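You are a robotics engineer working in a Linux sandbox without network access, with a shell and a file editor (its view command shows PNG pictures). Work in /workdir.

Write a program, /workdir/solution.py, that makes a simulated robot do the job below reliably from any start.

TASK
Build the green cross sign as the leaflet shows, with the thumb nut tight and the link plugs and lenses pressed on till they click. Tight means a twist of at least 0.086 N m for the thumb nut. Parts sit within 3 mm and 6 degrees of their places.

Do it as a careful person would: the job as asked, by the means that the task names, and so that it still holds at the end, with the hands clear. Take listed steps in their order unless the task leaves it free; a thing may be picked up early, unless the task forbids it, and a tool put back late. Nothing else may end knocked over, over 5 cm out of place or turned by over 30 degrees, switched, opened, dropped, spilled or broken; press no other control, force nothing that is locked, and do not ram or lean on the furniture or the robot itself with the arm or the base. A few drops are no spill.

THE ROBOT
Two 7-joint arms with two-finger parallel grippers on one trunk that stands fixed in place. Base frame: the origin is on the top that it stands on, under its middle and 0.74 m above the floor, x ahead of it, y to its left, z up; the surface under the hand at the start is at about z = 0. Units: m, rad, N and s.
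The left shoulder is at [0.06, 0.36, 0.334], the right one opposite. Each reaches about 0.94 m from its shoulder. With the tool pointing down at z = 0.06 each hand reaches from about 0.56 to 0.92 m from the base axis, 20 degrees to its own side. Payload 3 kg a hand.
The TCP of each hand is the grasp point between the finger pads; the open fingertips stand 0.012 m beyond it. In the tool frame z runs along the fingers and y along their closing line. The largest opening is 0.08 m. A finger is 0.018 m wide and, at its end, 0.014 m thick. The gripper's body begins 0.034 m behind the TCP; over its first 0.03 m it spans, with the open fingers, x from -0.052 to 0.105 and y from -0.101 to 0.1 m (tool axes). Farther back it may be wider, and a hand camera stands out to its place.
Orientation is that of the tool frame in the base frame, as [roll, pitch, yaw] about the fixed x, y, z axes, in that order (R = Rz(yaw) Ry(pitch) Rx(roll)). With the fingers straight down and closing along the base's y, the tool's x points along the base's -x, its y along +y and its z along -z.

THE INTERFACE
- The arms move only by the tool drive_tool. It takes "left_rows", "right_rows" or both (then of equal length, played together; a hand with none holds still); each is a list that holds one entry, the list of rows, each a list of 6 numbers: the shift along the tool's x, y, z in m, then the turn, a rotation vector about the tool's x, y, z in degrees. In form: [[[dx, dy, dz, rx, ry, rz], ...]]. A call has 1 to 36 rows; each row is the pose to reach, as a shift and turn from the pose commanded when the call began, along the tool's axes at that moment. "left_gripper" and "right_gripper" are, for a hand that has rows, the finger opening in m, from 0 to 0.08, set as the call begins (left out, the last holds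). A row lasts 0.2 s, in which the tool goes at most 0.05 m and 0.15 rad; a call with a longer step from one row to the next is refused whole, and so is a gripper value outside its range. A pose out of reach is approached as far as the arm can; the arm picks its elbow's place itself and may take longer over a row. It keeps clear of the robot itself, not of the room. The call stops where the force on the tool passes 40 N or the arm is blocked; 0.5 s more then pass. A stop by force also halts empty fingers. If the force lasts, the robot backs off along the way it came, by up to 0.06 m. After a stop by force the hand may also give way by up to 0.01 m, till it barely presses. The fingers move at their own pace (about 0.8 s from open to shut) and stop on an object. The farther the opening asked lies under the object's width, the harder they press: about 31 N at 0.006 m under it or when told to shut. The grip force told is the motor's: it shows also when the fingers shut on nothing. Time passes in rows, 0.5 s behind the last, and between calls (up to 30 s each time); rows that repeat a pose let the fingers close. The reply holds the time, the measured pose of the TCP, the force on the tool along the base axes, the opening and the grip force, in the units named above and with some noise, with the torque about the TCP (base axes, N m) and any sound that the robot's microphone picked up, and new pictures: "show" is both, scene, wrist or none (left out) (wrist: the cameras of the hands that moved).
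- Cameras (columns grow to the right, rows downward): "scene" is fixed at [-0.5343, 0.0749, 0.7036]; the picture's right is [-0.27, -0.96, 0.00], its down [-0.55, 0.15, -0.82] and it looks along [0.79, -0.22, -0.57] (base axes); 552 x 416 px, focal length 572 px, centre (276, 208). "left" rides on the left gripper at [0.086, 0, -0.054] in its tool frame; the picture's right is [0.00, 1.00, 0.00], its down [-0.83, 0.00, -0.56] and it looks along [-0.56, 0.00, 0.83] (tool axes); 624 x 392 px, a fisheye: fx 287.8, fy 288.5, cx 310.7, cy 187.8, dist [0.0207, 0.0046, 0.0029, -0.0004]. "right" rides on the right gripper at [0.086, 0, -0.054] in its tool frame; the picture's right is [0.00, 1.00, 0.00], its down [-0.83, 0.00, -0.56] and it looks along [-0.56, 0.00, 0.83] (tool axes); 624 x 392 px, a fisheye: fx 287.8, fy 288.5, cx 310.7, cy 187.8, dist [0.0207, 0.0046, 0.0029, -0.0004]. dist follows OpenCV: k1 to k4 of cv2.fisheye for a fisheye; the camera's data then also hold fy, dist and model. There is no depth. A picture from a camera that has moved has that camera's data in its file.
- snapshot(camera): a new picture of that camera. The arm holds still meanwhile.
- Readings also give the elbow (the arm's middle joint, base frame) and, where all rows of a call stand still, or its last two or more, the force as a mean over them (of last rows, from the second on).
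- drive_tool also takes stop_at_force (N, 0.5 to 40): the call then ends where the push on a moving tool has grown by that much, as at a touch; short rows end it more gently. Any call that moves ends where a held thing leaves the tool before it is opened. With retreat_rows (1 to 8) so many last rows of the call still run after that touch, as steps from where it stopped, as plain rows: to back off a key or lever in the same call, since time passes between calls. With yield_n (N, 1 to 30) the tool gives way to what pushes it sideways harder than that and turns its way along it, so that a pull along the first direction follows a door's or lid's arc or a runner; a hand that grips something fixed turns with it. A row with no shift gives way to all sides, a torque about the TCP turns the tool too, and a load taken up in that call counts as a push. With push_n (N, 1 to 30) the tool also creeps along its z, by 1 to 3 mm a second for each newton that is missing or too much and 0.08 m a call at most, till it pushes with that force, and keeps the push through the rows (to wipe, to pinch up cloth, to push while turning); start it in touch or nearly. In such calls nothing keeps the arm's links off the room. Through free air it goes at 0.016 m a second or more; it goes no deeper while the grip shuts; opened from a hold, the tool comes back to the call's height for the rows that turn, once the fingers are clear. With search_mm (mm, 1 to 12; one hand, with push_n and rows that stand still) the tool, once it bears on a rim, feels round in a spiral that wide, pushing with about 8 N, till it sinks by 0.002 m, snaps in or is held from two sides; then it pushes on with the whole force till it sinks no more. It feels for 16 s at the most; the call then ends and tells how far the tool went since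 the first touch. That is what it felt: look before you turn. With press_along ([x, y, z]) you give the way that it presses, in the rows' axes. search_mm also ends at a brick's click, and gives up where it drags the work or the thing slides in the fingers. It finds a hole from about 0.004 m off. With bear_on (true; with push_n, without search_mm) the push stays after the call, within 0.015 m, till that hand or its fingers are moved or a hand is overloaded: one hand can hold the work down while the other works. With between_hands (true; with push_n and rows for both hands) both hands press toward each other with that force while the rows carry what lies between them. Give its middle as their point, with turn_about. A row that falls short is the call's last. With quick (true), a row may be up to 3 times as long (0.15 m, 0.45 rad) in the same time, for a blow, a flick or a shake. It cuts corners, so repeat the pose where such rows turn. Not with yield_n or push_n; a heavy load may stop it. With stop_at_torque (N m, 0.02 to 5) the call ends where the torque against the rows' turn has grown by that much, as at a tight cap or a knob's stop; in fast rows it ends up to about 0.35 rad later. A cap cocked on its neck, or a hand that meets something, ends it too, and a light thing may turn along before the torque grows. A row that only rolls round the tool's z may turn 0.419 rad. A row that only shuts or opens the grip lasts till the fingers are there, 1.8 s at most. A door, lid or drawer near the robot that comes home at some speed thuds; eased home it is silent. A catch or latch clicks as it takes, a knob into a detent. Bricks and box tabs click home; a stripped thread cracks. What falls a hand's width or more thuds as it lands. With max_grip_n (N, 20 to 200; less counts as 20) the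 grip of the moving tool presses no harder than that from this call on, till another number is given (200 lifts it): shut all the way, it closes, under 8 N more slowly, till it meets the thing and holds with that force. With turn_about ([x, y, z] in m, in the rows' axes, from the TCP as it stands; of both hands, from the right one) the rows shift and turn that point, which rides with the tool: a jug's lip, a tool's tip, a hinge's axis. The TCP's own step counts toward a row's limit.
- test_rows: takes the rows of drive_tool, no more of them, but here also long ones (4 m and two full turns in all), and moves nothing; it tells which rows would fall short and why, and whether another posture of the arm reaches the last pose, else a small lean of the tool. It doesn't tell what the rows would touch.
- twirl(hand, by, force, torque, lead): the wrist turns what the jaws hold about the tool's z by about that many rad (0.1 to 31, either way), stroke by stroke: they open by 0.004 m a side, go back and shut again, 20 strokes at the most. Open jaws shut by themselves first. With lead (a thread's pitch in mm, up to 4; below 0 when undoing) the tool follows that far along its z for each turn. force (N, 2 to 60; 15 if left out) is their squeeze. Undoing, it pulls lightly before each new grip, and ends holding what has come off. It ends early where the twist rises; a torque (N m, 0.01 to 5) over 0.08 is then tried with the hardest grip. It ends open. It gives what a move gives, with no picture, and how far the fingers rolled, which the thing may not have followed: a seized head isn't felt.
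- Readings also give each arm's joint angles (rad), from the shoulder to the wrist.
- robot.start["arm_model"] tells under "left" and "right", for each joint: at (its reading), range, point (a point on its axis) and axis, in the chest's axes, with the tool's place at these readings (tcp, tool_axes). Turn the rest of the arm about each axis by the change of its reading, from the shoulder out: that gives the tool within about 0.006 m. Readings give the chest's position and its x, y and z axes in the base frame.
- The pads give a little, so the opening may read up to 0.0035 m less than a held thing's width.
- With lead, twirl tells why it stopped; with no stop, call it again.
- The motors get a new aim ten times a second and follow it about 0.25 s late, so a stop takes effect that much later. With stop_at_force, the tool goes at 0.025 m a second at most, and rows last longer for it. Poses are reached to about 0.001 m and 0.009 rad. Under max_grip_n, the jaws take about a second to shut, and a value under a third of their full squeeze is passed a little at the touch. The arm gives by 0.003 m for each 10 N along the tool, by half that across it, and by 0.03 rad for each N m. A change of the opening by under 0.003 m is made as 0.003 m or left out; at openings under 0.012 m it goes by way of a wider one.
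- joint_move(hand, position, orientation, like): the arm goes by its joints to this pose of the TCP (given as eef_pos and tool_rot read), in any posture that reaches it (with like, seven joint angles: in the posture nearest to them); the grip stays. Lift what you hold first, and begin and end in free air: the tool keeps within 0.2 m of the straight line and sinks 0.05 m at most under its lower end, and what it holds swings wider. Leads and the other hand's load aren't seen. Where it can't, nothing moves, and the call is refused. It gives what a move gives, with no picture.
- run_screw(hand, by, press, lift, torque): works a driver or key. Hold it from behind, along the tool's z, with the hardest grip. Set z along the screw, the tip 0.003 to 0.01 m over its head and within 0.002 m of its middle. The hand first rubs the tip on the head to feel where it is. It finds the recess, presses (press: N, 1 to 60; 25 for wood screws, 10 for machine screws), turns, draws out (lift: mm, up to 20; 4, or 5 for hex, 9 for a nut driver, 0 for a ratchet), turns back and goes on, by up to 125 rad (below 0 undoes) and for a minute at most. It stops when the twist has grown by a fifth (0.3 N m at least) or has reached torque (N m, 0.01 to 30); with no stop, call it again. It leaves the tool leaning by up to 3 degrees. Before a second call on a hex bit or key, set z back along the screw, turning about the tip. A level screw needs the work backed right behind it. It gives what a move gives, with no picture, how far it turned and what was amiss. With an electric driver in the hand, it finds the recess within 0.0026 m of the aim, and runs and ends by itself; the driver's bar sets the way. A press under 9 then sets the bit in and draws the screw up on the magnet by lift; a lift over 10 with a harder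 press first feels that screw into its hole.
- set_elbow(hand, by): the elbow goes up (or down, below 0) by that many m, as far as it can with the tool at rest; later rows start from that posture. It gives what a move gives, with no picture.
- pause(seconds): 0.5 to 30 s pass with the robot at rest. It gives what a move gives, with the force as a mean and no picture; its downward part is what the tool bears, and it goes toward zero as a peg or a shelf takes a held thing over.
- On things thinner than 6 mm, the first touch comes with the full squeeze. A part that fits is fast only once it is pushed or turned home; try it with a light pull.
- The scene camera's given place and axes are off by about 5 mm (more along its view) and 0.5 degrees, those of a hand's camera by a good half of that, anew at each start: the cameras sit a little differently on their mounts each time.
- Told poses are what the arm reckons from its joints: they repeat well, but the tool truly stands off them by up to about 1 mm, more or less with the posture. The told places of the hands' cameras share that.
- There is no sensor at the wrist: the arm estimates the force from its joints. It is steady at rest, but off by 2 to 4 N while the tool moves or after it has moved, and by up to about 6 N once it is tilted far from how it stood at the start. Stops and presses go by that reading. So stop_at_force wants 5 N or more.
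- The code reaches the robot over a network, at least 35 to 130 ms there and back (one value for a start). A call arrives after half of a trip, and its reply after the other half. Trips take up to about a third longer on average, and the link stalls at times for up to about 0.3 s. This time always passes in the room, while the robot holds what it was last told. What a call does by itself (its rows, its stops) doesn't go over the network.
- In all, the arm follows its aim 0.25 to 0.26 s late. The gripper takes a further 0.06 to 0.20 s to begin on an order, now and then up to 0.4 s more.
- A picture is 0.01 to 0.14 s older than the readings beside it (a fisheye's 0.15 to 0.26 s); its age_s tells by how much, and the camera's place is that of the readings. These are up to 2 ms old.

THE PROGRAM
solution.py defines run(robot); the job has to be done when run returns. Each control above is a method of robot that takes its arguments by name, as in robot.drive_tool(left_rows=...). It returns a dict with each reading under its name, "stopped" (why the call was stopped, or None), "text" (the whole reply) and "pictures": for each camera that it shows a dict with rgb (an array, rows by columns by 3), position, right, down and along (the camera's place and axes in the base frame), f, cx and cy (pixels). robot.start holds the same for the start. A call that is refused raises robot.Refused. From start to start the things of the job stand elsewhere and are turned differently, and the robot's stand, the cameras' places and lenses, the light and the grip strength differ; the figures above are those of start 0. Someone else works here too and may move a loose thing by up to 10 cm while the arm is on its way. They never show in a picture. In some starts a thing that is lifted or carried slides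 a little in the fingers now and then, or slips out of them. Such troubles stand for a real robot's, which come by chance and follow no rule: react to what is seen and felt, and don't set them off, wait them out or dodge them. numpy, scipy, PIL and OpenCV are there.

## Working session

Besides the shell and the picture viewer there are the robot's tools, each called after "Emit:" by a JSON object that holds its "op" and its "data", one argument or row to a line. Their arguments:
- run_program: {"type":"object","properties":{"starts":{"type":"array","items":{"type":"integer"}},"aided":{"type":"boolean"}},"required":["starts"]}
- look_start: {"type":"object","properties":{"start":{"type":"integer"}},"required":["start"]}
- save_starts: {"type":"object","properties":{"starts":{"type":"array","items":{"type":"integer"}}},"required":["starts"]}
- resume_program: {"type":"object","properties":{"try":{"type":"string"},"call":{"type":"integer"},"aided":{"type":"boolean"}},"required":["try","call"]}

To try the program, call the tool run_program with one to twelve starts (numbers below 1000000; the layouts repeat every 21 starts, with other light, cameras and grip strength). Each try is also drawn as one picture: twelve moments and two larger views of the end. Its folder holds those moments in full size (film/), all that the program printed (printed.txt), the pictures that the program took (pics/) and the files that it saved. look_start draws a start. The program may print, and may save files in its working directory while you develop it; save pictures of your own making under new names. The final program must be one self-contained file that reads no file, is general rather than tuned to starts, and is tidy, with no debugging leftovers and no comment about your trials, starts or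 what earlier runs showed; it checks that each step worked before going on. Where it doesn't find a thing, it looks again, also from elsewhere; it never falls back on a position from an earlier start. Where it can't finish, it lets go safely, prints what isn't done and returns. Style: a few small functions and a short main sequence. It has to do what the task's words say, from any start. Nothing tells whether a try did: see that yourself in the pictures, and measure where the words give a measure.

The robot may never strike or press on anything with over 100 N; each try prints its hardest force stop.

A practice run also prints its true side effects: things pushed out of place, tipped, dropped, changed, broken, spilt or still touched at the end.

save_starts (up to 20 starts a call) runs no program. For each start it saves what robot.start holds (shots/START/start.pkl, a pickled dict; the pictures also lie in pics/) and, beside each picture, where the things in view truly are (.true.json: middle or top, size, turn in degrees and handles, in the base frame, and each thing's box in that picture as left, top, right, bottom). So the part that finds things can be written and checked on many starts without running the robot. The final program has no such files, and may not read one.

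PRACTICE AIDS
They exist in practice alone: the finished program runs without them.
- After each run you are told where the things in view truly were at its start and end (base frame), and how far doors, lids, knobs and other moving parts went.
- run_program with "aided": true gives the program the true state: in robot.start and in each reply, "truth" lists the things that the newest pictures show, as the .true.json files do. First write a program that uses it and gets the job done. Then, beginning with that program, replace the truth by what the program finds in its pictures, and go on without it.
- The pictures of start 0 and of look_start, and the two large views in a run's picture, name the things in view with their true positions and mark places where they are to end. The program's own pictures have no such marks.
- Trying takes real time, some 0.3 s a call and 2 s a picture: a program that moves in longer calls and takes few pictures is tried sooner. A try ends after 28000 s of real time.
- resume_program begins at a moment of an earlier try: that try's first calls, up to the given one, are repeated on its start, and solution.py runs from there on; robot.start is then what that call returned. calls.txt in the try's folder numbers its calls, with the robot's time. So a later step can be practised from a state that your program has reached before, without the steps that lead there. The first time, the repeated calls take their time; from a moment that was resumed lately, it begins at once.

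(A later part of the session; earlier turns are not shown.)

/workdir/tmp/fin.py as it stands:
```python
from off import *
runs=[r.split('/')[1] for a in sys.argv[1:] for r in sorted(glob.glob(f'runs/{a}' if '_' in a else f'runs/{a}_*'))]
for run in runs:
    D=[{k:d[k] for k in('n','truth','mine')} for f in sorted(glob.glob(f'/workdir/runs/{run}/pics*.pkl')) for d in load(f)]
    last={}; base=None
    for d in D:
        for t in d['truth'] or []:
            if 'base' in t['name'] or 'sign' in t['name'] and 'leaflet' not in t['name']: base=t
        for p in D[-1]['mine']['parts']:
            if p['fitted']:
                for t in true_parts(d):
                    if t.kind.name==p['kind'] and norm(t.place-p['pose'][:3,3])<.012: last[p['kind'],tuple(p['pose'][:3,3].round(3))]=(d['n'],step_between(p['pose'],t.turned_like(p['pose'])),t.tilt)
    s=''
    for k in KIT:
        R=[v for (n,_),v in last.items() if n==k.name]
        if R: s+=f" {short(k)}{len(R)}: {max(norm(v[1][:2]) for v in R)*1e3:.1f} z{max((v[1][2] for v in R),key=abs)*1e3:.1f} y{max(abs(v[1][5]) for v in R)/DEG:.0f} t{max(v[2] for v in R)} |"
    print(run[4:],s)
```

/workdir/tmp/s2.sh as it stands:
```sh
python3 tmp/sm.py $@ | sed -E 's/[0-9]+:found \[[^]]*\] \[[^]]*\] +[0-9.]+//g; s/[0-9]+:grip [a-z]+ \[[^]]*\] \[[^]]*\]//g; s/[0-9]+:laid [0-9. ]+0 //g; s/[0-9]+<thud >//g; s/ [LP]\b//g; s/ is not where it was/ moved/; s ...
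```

Emit:
{"op": "run_program", "data": {
  "starts": [137,138,139,140,141,142,143,145,148,149,150,165],
  "aided": true
}}

```text
start 137: the program ran to its end; ended at 1539 s after 836 calls; force stops 0; side effects: none; picture: runs/044_start137/film.png
truly, at the start (base frame, m): driver block middle [0.181, -0.118, 0.006], turned -141.0 degrees; light module middle [0.239, 0.206, 0.006], turned -55.0 degrees; light module middle [0.191, -0.265, 0.006], turned 68.0 degrees; light module middle [0.279, -0.014, 0.006], turned 28.0 degrees; light module middle [0.269, 0.055, 0.006], turned 51.0 degrees; thumb nut middle [0.145, -0.192, 0.007], turned 174.0 degrees; square lens middle [0.391, -0.491, 0.021], turned 148.0 degrees; link plug middle [0.287, 0.138, 0.006], turned 172.0 degrees; long lens middle [0.504, -0.298, 0.021], turned 58.0 degrees; link plug middle [0.425, -0.032, 0.006], turned -45.0 degrees; long lens middle [0.254, -0.344, 0.021], turned 24.0 degrees; link plug middle [0.183, -0.033, 0.006], turned 55.0 degrees; long lens middle [0.317, -0.438, 0.021], turned 42.0 degrees; link plug middle [0.099, 0.144, 0.006], turned -77.0 degrees; long lens middle [0.634, -0.256, 0.021], turned 44.0 degrees; sign leaflet middle [0.551, 0.021, 0.133], turned -45.0 degrees
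truly, at the end (base frame, m): light module middle [0.308, -0.223, 0.028], turned -135.0 degrees; square lens middle [0.358, -0.173, 0.038], turned -45.0 degrees; long lens middle [0.408, -0.123, 0.038], turned 45.0 degrees; long lens middle [0.308, -0.123, 0.038], turned 135.0 degrees; long lens middle [0.308, -0.222, 0.038], turned -135.0 degrees; long lens middle [0.408, -0.222, 0.038], turned -45.0 degrees
Going on after a setback: the fingers did not shut on the driver block.
Going on after a setback: the link plug is not where it was.
Going on after a setback: the long lens does not lie as it seemed to.
Going on after a setback: the long lens does not lie as it seemed to.
Going on after a setback: the long lens does not lie as it seemed to.
Going on after a setback: a long lens slipped out of the fingers.

start 138: the program ran to its end; ended at 1237 s after 678 calls; force stops 0; side effects: none; picture: runs/044_start138/film.png
truly, at the start (base frame, m): driver block middle [0.054, -0.092, 0.006], turned 137.0 degrees; light module middle [0.154, -0.078, 0.006], turned -65.0 degrees; light module middle [0.273, 0.216, 0.006], turned -136.0 degrees; light module middle [0.222, -0.016, 0.006], turned 146.0 degrees; light module middle [0.328, 0.062, 0.006], turned -50.0 degrees; thumb nut middle [0.388, 0.202, 0.007], turned 123.0 degrees; square lens middle [0.529, -0.346, 0.021], turned 96.0 degrees; link plug middle [0.158, 0.203, 0.006], turned 88.0 degrees; long lens middle [0.256, -0.347, 0.021], turned -61.0 degrees; link plug middle [0.063, 0.099, 0.006], turned -116.0 degrees; long lens middle [0.429, -0.399, 0.021], turned 118.0 degrees; link plug middle [0.089, 0.198, 0.006], turned 142.0 degrees; long lens middle [0.561, -0.216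, 0.021], turned 36.0 degrees; link plug middle [0.272, 0.025, 0.006], turned -140.0 degrees; long lens middle [0.708, -0.256, 0.021], turned -105.0 degrees; sign leaflet middle [0.551, 0.021, 0.133], turned -45.0 degrees
truly, at the end (base frame, m): light module middle [0.308, -0.222, 0.028], turned -135.0 degrees; square lens middle [0.358, -0.173, 0.038], turned -45.0 degrees; long lens middle [0.308, -0.222, 0.038], turned -135.0 degrees; long lens middle [0.408, -0.123, 0.038], turned 45.0 degrees; long lens middle [0.308, -0.123, 0.038], turned 135.0 degrees; long lens middle [0.408, -0.222, 0.038], turned -45.0 degrees

start 139: the program ran to its end; ended at 1569 s after 844 calls; force stops 1, the hardest at 40 N; side effects: none; picture: runs/044_start139/film.png
truly, at the start (base frame, m): driver block middle [0.171, -0.106, 0.006], turned -41.0 degrees; light module middle [0.267, -0.002, 0.006], turned 134.0 degrees; light module middle [0.18, -0.307, 0.006], turned -126.0 degrees; light module middle [0.257, 0.189, 0.006], turned -65.0 degrees; light module middle [0.329, 0.159, 0.006], turned -127.0 degrees; thumb nut middle [0.188, 0.175, 0.007], turned 136.0 degrees; square lens middle [0.302, -0.499, 0.021], turned 72.0 degrees; link plug middle [0.181, -0.004, 0.006], turned -137.0 degrees; long lens middle [0.491, -0.293, 0.021], turned 131.0 degrees; link plug middle [0.327, 0.049, 0.006], turned -141.0 degrees; long lens middle [0.554, -0.376, 0.021], turned 34.0 degrees; link plug middle [0.239, -0.074, 0.006], turned -104.0 degrees; long lens middle [0.574, -0.236, 0.021], turned 62.0 degrees; link plug middle [0.133, -0.187, 0.006], turned 75.0 degrees; long lens middle [0.633, -0.298, 0.021], turned 46.0 degrees; sign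 leaflet middle [0.551, 0.021, 0.133], turned -45.0 degrees
truly, at the end (base frame, m): light module middle [0.308, -0.223, 0.028], turned -135.0 degrees; square lens middle [0.358, -0.173, 0.038], turned -135.0 degrees; long lens middle [0.308, -0.123, 0.038], turned 135.0 degrees; long lens middle [0.308, -0.222, 0.038], turned -135.0 degrees; long lens middle [0.408, -0.123, 0.038], turned 45.0 degrees; long lens middle [0.408, -0.222, 0.038], turned -45.0 degrees
Going on after a setback: something is in the way of the left hand.
Going on after a setback: a long lens slipped out of the fingers.
Going on after a setback: a long lens slipped out of the fingers.

start 140: the program ran to its end; ended at 1634 s after 889 calls; force stops 0; side effects: none; picture: runs/044_start140/film.png
truly, at the start (base frame, m): driver block middle [0.163, -0.122, 0.006], turned -51.0 degrees; light module middle [0.177, -0.048, 0.006], turned -58.0 degrees; light module middle [0.153, -0.244, 0.006], turned 100.0 degrees; light module middle [0.249, 0.174, 0.006], turned -77.0 degrees; light module middle [0.271, 0.081, 0.006], turned -122.0 degrees; thumb nut middle [0.273, -0.322, 0.007], turned -83.0 degrees; square lens middle [0.445, -0.376, 0.021], turned -53.0 degrees; link plug middle [0.043, -0.075, 0.006], turned -180.0 degrees; long lens middle [0.219, -0.399, 0.021], turned -164.0 degrees; link plug middle [0.305, -0.005, 0.006], turned 79.0 degrees; long lens middle [0.739, -0.268, 0.021], turned 140.0 degrees; link plug middle [0.069, 0.157, 0.006], turned 108.0 degrees; long lens middle [0.515, -0.269, 0.021], turned 36.0 degrees; link plug middle [0.225, 0.003, 0.006], turned 74.0 degrees; long lens middle [0.577, -0.346, 0.021], turned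 46.0 degrees; side panel middle [0.61, -0.418, 0.046], turned -135.0 degrees
truly, at the end (base frame, m): light module middle [0.308, -0.223, 0.028], turned -135.0 degrees; square lens middle [0.358, -0.173, 0.038], turned -45.0 degrees; long lens middle [0.408, -0.222, 0.038], turned -45.0 degrees; long lens middle [0.308, -0.123, 0.038], turned 135.0 degrees; long lens middle [0.408, -0.123, 0.038], turned 45.0 degrees; long lens middle [0.308, -0.222, 0.038], turned -135.0 degrees
Going on after a setback: the link plug is not where it was.
Going on after a setback: the fingers met something on their way to the link plug.
Going on after a setback: the fingers met something on their way to the link plug.
Going on after a setback: the link plug is not where it was.

start 141: the program ran to its end; ended at 1301 s after 713 calls; force stops 0; side effects: none; picture: runs/044_start141/film.png
truly, at the start (base frame, m): driver block middle [0.078, -0.202, 0.006], turned -98.0 degrees; light module middle [0.31, 0.071, 0.006], turned -24.0 degrees; light module middle [0.179, -0.28, 0.006], turned 36.0 degrees; light module middle [0.227, -0.013, 0.006], turned -56.0 degrees; light module middle [0.279, 0.168, 0.006], turned -50.0 degrees; thumb nut middle [0.236, 0.147, 0.007], turned -67.0 degrees; square lens middle [0.445, -0.457, 0.021], turned -120.0 degrees; link plug middle [0.148, -0.037, 0.006], turned -105.0 degrees; long lens middle [0.285, -0.338, 0.021], turned 141.0 degrees; link plug middle [0.359, 0.185, 0.006], turned -171.0 degrees; long lens middle [0.54, -0.362, 0.021], turned 36.0 degrees; link plug middle [0.208, -0.081, 0.006], turned 1.0 degrees; long lens middle [0.588, -0.243, 0.021], turned 38.0 degrees; link plug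 middle [0.207, 0.115, 0.014], turned -44.0 degrees; long lens middle [0.735, -0.224, 0.021], turned -47.0 degrees; sign leaflet middle [0.551, 0.021, 0.133], turned -45.0 degrees
truly, at the end (base frame, m): light module middle [0.308, -0.223, 0.028], turned -135.0 degrees; square lens middle [0.358, -0.173, 0.038], turned -44.0 degrees; long lens middle [0.308, -0.222, 0.038], turned -135.0 degrees; long lens middle [0.308, -0.123, 0.038], turned 135.0 degrees; long lens middle [0.408, -0.222, 0.038], turned -45.0 degrees; long lens middle [0.408, -0.123, 0.038], turned 45.0 degrees
Going on after a setback: the link plug cannot be handled as was planned.
Going on after a setback: the link plug cannot be handled as was planned.
Going on after a setback: the left arm finds no free way to [ 0.2  -0.14  0.07].
Going on after a setback: the left arm finds no free way to [0.24 0.01 0.06].
Going on after a setback: the left arm finds no free way to [0.21 0.02 0.06].

start 142: the program ran to its end; ended at 1562 s after 850 calls; force stops 0; side effects: none; picture: runs/044_start142/film.png
truly, at the start (base frame, m): driver block middle [0.118, -0.243, 0.006], turned -167.0 degrees; light module middle [0.146, 0.169, 0.006], turned 83.0 degrees; light module middle [0.279, 0.002, 0.006], turned 41.0 degrees; light module middle [0.028, -0.094, 0.006], turned -47.0 degrees; light module middle [0.293, 0.153, 0.006], turned -58.0 degrees; thumb nut middle [0.158, -0.194, 0.007], turned 168.0 degrees; square lens middle [0.454, -0.334, 0.021], turned 131.0 degrees; link plug middle [0.137, -0.094, 0.006], turned -128.0 degrees; long lens middle [0.211, -0.344, 0.021], turned 111.0 degrees; link plug middle [0.088, -0.04, 0.006], turned -28.0 degrees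; long lens middle [0.39, -0.427, 0.021], turned -160.0 degrees; link plug middle [0.03, 0.104, 0.006], turned 4.0 degrees; long lens middle [0.553, -0.296, 0.021], turned 65.0 degrees; link plug middle [0.203, -0.082, 0.006], turned 127.0 degrees; long lens middle [0.698, -0.257, 0.021], turned 112.0 degrees; sign leaflet middle [0.551, 0.021, 0.133], turned -45.0 degrees
truly, at the end (base frame, m): light module middle [0.308, -0.222, 0.028], turned -135.0 degrees; square lens middle [0.358, -0.173, 0.038], turned 135.0 degrees; long lens middle [0.308, -0.222, 0.038], turned -135.0 degrees; long lens middle [0.308, -0.123, 0.038], turned 135.0 degrees; long lens middle [0.408, -0.123, 0.038], turned 45.0 degrees; long lens middle [0.408, -0.222, 0.038], turned -45.0 degrees
Going on after a setback: the driver block is not where it was.
Going on after a setback: the driver block does not sit right.
Going on after a setback: the long lens did not go into its seat.
Going on after a setback: the long lens did not go into its seat.
Going on after a setback: the long lens did not sit in the hand as it seemed to.

start 143: the program ran to its end; ended at 1403 s after 761 calls; force stops 0; side effects: none; picture: runs/044_start143/film.png
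truly, at the start (base frame, m): driver block middle [0.067, -0.182, 0.006], turned -2.0 degrees; light module middle [0.209, -0.074, 0.006], turned -57.0 degrees; light module middle [0.232, -0.024, 0.006], turned -43.0 degrees; light module middle [0.332, 0.042, 0.006], turned -17.0 degrees; light module middle [0.206, 0.229, 0.006], turned 23.0 degrees; thumb nut middle [0.042, -0.131, 0.007], turned -137.0 degrees; square lens middle [0.257, -0.34, 0.021], turned 120.0 degrees; link plug middle [0.215, -0.24, 0.006], turned -48.0 degrees; long lens middle [0.467, -0.321, 0.021], turned 43.0 degrees; link plug middle [0.142, -0.226, 0.006], turned -113.0 degrees; long lens middle [0.375, -0.417, 0.021], turned 55.0 degrees; link plug middle [0.252, 0.153, 0.006], turned 42.0 degrees; long lens middle [0.553, -0.228, 0.021], turned 41.0 degrees; link plug middle [0.105, 0.201, 0.006], turned -43.0 degrees; long lens middle [0.751, -0.202, 0.021], turned -123.0 degrees; sign leaflet middle [0.545, 0.04, 0.133], turned -45.0 degrees
truly, at the end (base frame, m): light module middle [0.308, -0.223, 0.028], turned -135.0 degrees; square lens middle [0.358, -0.173, 0.038], turned -45.0 degrees; long lens middle [0.408, -0.123, 0.038], turned 45.0 degrees; long lens middle [0.308, -0.222, 0.038], turned -135.0 degrees; long lens middle [0.308, -0.123, 0.038], turned 135.0 degrees; long lens middle [0.408, -0.222, 0.038], turned -45.0 degrees
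Going on after a setback: the link plug is not where it was.

start 145: the program ran to its end; ended at 1473 s after 792 calls; force stops 0; side effects: none; picture: runs/044_start145/film.png
truly, at the start (base frame, m): driver block middle [0.214, -0.323, 0.006], turned 169.0 degrees; light module middle [0.234, -0.073, 0.006], turned -150.0 degrees; light module middle [0.222, 0.229, 0.006], turned -14.0 degrees; light module middle [0.269, 0.048, 0.006], turned -51.0 degrees; light module middle [0.325, 0.066, 0.006], turned -46.0 degrees; thumb nut middle [0.119, -0.036, 0.007], turned -1.0 degrees; square lens middle [0.331, -0.408, 0.021], turned 98.0 degrees; link plug middle [0.158, -0.122, 0.006], turned 35.0 degrees; long lens middle [0.509, -0.356, 0.021], turned -49.0 degrees; link plug middle [0.166, -0.015, 0.006], turned -132.0 degrees; long lens middle [0.426, -0.496, 0.021], turned 80.0 degrees; link plug middle [0.215, 0.028, 0.006], turned 149.0 degrees; long lens middle [0.553, -0.241, 0.021], turned 71.0 degrees; long lens middle [0.713, -0.253, 0.021], turned -119.0 degrees; sign leaflet middle [0.551, 0.021, 0.133], turned -45.0 degrees; side panel middle [0.61, -0.418, 0.046], turned -135.0 degrees
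truly, at the end (base frame, m): light module middle [0.308, -0.223, 0.028], turned -136.0 degrees; square lens middle [0.358, -0.173, 0.038], turned -45.0 degrees; long lens middle [0.408, -0.222, 0.038], turned -45.0 degrees; long lens middle [0.308, -0.222, 0.038], turned -135.0 degrees; long lens middle [0.408, -0.123, 0.038], turned 45.0 degrees; long lens middle [0.308, -0.123, 0.038], turned 135.0 degrees
Going on after a setback: the link plug is not where it was.
Going on after a setback: a long lens slipped out of the fingers.

start 148: the program ran to its end; ended at 1413 s after 778 calls; force stops 0; side effects: none; picture: runs/044_start148/film.png
truly, at the start (base frame, m): driver block middle [0.325, 0.191, 0.006], turned 29.0 degrees; light module middle [0.212, -0.037, 0.006], turned -33.0 degrees; light module middle [0.262, 0.007, 0.006], turned 138.0 degrees; light module middle [0.294, 0.075, 0.006], turned -13.0 degrees; light module middle [0.111, 0.17, 0.006], turned 53.0 degrees; thumb nut middle [0.36, 0.03, 0.007], turned -100.0 degrees; square lens middle [0.373, -0.433, 0.021], turned 155.0 degrees; link plug middle [0.099, 0.095, 0.006], turned 42.0 degrees; long lens middle [0.436, -0.489, 0.021], turned -138.0 degrees; link plug middle [0.168, 0.071, 0.014], turned -47.0 degrees; long lens middle [0.485, -0.318, 0.021], turned -69.0 degrees; link plug middle [0.084, -0.038, 0.006], turned 48.0 degrees; long lens middle [0.585, -0.233, 0.021], turned 44.0 degrees; link plug middle [0.099, -0.154, 0.006], turned 118.0 degrees; long lens middle [0.61, -0.328, 0.021], turned 48.0 degrees; sign leaflet middle [0.541, 0.039, 0.133], turned -45.0 degrees
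truly, at the end (base frame, m): light module middle [0.309, -0.222, 0.028], turned -135.0 degrees; square lens middle [0.358, -0.173, 0.038], turned -135.0 degrees; long lens middle [0.308, -0.123, 0.038], turned 135.0 degrees; long lens middle [0.408, -0.123, 0.038], turned 45.0 degrees; long lens middle [0.408, -0.222, 0.038], turned -45.0 degrees; long lens middle [0.308, -0.222, 0.038], turned -135.0 degrees
Going on after a setback: the light module does not lie as it seemed to.
Going on after a setback: the link plug is not where it was.
Going on after a setback: the link plug is not where it was.
Going on after a setback: a link plug slipped out of the fingers.
Going on after a setback: a long lens slipped out of the fingers.
Going on after a setback: the long lens does not lie as it seemed to.

start 149: the program ran to its end; ended at 1381 s after 731 calls; force stops 0; side effects: none; picture: runs/044_start149/film.png
truly, at the start (base frame, m): driver block middle [0.058, -0.177, 0.006], turned -152.0 degrees; light module middle [0.154, -0.079, 0.006], turned 47.0 degrees; light module middle [0.199, -0.272, 0.006], turned 79.0 degrees; light module middle [0.28, 0.04, 0.006], turned -43.0 degrees; light module middle [0.333, 0.054, 0.006], turned -52.0 degrees; thumb nut middle [0.236, -0.08, 0.007], turned -51.0 degrees; square lens middle [0.364, -0.509, 0.021], turned 47.0 degrees; link plug middle [0.132, -0.158, 0.006], turned 12.0 degrees; long lens middle [0.255, -0.359, 0.021], turned -166.0 degrees; link plug middle [0.18, -0.003, 0.006], turned 37.0 degrees; long lens middle [0.49, -0.399, 0.021], turned 12.0 degrees; link plug middle [0.297, 0.169, 0.006], turned -64.0 degrees; long lens middle [0.587, -0.31, 0.021], turned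 59.0 degrees; link plug middle [0.239, -0.012, 0.006], turned -80.0 degrees; long lens middle [0.728, -0.235, 0.021], turned 11.0 degrees; sign leaflet middle [0.541, 0.032, 0.133], turned -45.0 degrees
truly, at the end (base frame, m): light module middle [0.308, -0.223, 0.028], turned -135.0 degrees; square lens middle [0.358, -0.173, 0.038], turned 135.0 degrees; long lens middle [0.308, -0.123, 0.038], turned 134.0 degrees; long lens middle [0.408, -0.222, 0.038], turned -45.0 degrees; long lens middle [0.308, -0.222, 0.038], turned -135.0 degrees; long lens middle [0.408, -0.123, 0.038], turned 45.0 degrees

start 150: the program ran to its end; ended at 1921 s after 1135 calls; force stops 1, the hardest at 40 N; side effects: none; picture: runs/044_start150/film.png
truly, at the start (base frame, m): driver block middle [0.228, -0.401, 0.006], turned 93.0 degrees; light module middle [0.203, -0.078, 0.006], turned -148.0 degrees; light module middle [0.256, -0.01, 0.006], turned -47.0 degrees; light module middle [0.236, 0.235, 0.006], turned -99.0 degrees; light module middle [0.318, 0.033, 0.006], turned 16.0 degrees; thumb nut middle [0.123, -0.1, 0.007], turned -19.0 degrees; square lens middle [0.401, -0.461, 0.021], turned -177.0 degrees; link plug middle [0.154, -0.189, 0.006], turned -135.0 degrees; long lens middle [0.468, -0.345, 0.021], turned 46.0 degrees; link plug middle [0.275, 0.081, 0.006], turned 111.0 degrees; long lens middle [0.578, -0.341, 0.021], turned 39.0 degrees; link plug middle [0.085, 0.131, 0.006], turned 94.0 degrees; long lens middle [0.546, -0.234, 0.021], turned 48.0 degrees; link plug middle [0.355, 0.229, 0.006], turned 138.0 degrees; long lens middle [0.657, -0.269, 0.021], turned -147.0 degrees; sign leaflet middle [0.551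, 0.021, 0.133], turned -45.0 degrees
truly, at the end (base frame, m): light module middle [0.308, -0.223, 0.028], turned -135.0 degrees; square lens middle [0.358, -0.173, 0.038], turned -135.0 degrees; long lens middle [0.408, -0.123, 0.038], turned 45.0 degrees; long lens middle [0.308, -0.222, 0.038], turned -136.0 degrees; long lens middle [0.308, -0.123, 0.038], turned 134.0 degrees; long lens middle [0.408, -0.222, 0.038], turned -45.0 degrees
Going on after a setback: a light module slipped out of the fingers.
Going on after a setback: a light module slipped out of the fingers.
Going on after a setback: a light module slipped out of the fingers.
Going on after a setback: a light module slipped out of the fingers.
Going on after a setback: the link plug is not where it was.
Going on after a setback: the link plug is not where it was.
Going on after a setback: a link plug slipped out of the fingers.
Going on after a setback: the long lens does not lie as it seemed to.
Going on after a setback: a long lens slipped out of the fingers.

start 165: the program ran to its end; ended at 1575 s after 834 calls; force stops 0; side effects: none; picture: runs/044_start165/film.png
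truly, at the start (base frame, m): driver block middle [0.189, -0.044, 0.006], turned 96.0 degrees; light module middle [0.068, -0.135, 0.006], turned -44.0 degrees; light module middle [0.387, -0.045, 0.006], turned -160.0 degrees; light module middle [0.52, 0.022, 0.006], turned -166.0 degrees; light module middle [0.47, -0.065, 0.006], turned -90.0 degrees; thumb nut middle [0.301, -0.131, 0.007], turned -84.0 degrees; square lens middle [0.335, -0.53, 0.021], turned -86.0 degrees; link plug middle [0.396, -0.117, 0.006], turned 67.0 degrees; long lens middle [0.24, -0.483, 0.021], turned -1.0 degrees; link plug middle [0.127, -0.238, 0.006], turned -23.0 degrees; long lens middle [0.136, -0.507, 0.021], turned 123.0 degrees; link plug middle [0.411, 0.117, 0.006], turned -8.0 degrees; long lens middle [0.431, -0.449, 0.021], turned 14.0 degrees; link plug middle [0.287, -0.037, 0.006], turned -79.0 degrees; long lens middle [0.427, -0.547, 0.021], turned 180.0 degrees; sign leaflet middle [0.601, -0.259, 0.133], turned -88.0 degrees
truly, at the end (base frame, m): light module middle [0.332, -0.345, 0.028], turned -90.0 degrees; square lens middle [0.331, -0.275, 0.038], turned 90.0 degrees; long lens middle [0.331, -0.204, 0.038], turned 90.0 degrees; long lens middle [0.331, -0.345, 0.038], turned -90.0 degrees; long lens middle [0.402, -0.275, 0.038], turned 0.0 degrees; long lens middle [0.261, -0.275, 0.038], turned -180.0 degrees
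Going on after a setback: a light module slipped out of the fingers.
Going on after a setback: the link plug is not where it was.
Going on after a setback: the link plug is not where it was.
```

```bash
cd /workdir && sh tmp/s2.sh 044 2>&1 | tail -60; python3 tmp/fin.py 044 | tail -30
```

```text
== start137:  65!!fingers did not shut on dri  496!!plug moved  771!!lon differs  777!!lon differs  845!!lon differs  862!!a lon slipped | refs 2 snaps 9
== start138: 243:mod short8 | refs 5 snaps 9
== start139: 189:mod short8  274!!something is in way of left hand  841!!a lon slipped  871!!a lon slipped 927<the force on the tool passed its limit at 40 N (the readings> | refs 2 snaps 9
== start140: 74:dri short5 273:mod short8  361!!plug moved  532!!fingers met something on their way to plug  564!!fingers met something on their way to plug  587!!plug moved 1014:lon short4 | refs 35 snaps 9
== start141: 332:mod short8  461!!plug cannot be handled as was planned  530!!plug cannot be handled as was planned  552!!left arm finds no free way to [ 0.2 -0.14 0.07]  553!!left arm finds no free way to [0.24 0.01 0.06]  554!!left arm finds no free way to [0.21 0.02 0.06] | refs 1 snaps 9
== start142:  60!!dri moved 130:dri seated [0.6 -0.2 0.2 0 -179.9 0] [0.47 13.4]  131!!dri does not sit right 360:mod short9 492:plug home [0.3 -0.3 -2.5 -0.4 -0.9 0] 858:lon short27 860:lon searched [-2.6 -0.9 -26.1 -0.2 0.6 0.7]  863!!lon did not go into its seat 870:lon short28 872:lon searched [-8.3 -4.0 -26.1 -0.2 0.6 -1.3]  875!!lon did not go into its seat  887!!lon did not sit in hand as it seemed to | refs 5 snaps 9
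== start143:  396!!plug moved | refs 2 snaps 9
== start145: 342:mod short8  618!!plug moved  825!!a lon slipped | refs 5 snaps 9
== start148:  170!!mod differs  346!!plug moved  490!!plug moved  526!!a plug slipped  735!!a lon slipped  806!!lon differs | refs 4 snaps 9
== start149: 76:dri short6 140:mod short8 | refs 1 snaps 9
== start150:  224!!a mod slipped  360!!a mod slipped  459!!a mod slipped  490!!a mod slipped  601!!plug moved  716!!plug moved  859!!a plug slipped 1068:squ short4  1113!!lon differs 1135:lon short4  1216!!a lon slipped 1290<the force on the tool passed its limit at 40 N (the readings> | refs 75 snaps 9
== start165:  119!!a mod slipped 162:mod short9 197:mod short8 258:mod short8  539!!plug moved  606!!plug moved | refs 8 snaps 9
start137  dri1: 0.4 z-0.0 y0 t0 | nut1: 1.0 z-0.0 y2 t0 | mod4: 1.1 z-0.0 y0 t0 | plug4: 0.5 z0.5 y0 t1 | squ1: 1.0 z-0.0 y0 t0 | lon3: 0.8 z-0.0 y0 t0 |
start138  dri1: 0.7 z0.0 y0 t0 | nut1: 0.7 z0.0 y1 t0 | mod4: 0.7 z0.0 y0 t0 | plug4: 0.9 z0.5 y0 t1 | squ1: 0.7 z0.0 y0 t0 | lon3: 0.8 z0.0 y0 t0 |
start139  dri1: 0.3 z0.0 y0 t0 | nut1: 1.0 z0.0 y0 t0 | mod4: 1.2 z0.0 y0 t0 | plug4: 0.9 z0.5 y0 t1 | squ1: 1.0 z0.0 y0 t0 | lon3: 0.9 z0.0 y0 t0 |
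start140  dri1: 1.3 z-0.0 y0 t0 | nut1: 0.3 z-0.0 y2 t0 | mod4: 1.5 z-0.0 y1 t0 | plug4: 1.0 z0.5 y1 t0 | squ1: 0.3 z-0.0 y0 t0 | lon3: 1.2 z-0.0 y0 t0 |
start141  dri1: 1.0 z0.0 y0 t0 | nut1: 0.2 z0.0 y2 t0 | mod4: 1.2 z0.0 y0 t0 | plug4: 1.5 z0.5 y0 t1 | squ1: 0.2 z0.0 y1 t0 | lon3: 0.9 z0.0 y0 t0 |
start142  dri1: 0.5 z-0.0 y0 t0 | nut1: 0.5 z-0.0 y2 t0 | mod4: 0.9 z-0.0 y0 t0 | plug4: 1.1 z0.5 y0 t1 | squ1: 0.5 z-0.0 y0 t0 | lon3: 0.4 z-0.0 y0 t0 |
start143  dri1: 1.0 z0.0 y0 t0 | nut1: 1.0 z0.0 y2 t0 | mod4: 1.3 z0.0 y0 t0 | plug4: 1.7 z0.5 y0 t2 | squ1: 1.0 z0.0 y0 t0 | lon3: 1.2 z0.0 y0 t0 |
start145  dri1: 0.4 z-0.0 y0 t0 | nut1: 0.4 z-0.0 y1 t0 | mod4: 0.9 z-0.0 y1 t0 | plug4: 1.0 z0.5 y1 t0 | squ1: 0.4 z-0.0 y0 t0 | lon3: 0.7 z-0.0 y0 t0 |
start148  dri1: 0.5 z-0.0 y0 t0 | nut1: 0.5 z-0.0 y2 t0 | mod4: 1.0 z-0.0 y0 t0 | plug4: 1.2 z0.5 y0 t0 | squ1: 0.5 z-0.0 y0 t0 | lon3: 0.5 z-0.0 y0 t0 |
start149  dri1: 0.4 z0.0 y0 t0 | nut1: 0.7 z0.0 y1 t0 | mod4: 0.9 z0.0 y0 t0 | plug4: 0.4 z0.5 y0 t2 | squ1: 0.7 z0.0 y0 t0 | lon3: 0.7 z0.0 y1 t0 |
start150  dri1: 0.8 z0.0 y0 t0 | nut1: 0.7 z0.0 y1 t0 | mod4: 0.9 z0.0 y0 t0 | plug4: 1.1 z0.5 y0 t1 | squ1: 0.7 z0.0 y0 t0 | lon3: 0.8 z0.0 y1 t0 |
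start165  dri1: 0.2 z-0.0 y0 t0 | nut1: 0.8 z-0.0 y1 t0 | mod4: 1.0 z-0.0 y1 t0 | plug4: 0.8 z0.5 y1 t2 | squ1: 0.8 z-0.0 y0 t0 | lon3: 1.0 z-0.0 y0 t0 |
```

```bash
cd /workdir && cat mkfinal.sh && sh mkfinal.sh && wc -l solution.py && diff solution.py tmp/final_043.py; grep -n "note(\|truth\|open(\|imwrite\|pickle" solution.py | head
```

```text
cat src/[a-z]_*.py | grep -v '^ *note(' > solution.py
1963 solution.py
1936d1935
<             print(f"Going on after a setback: {setback}.")
```

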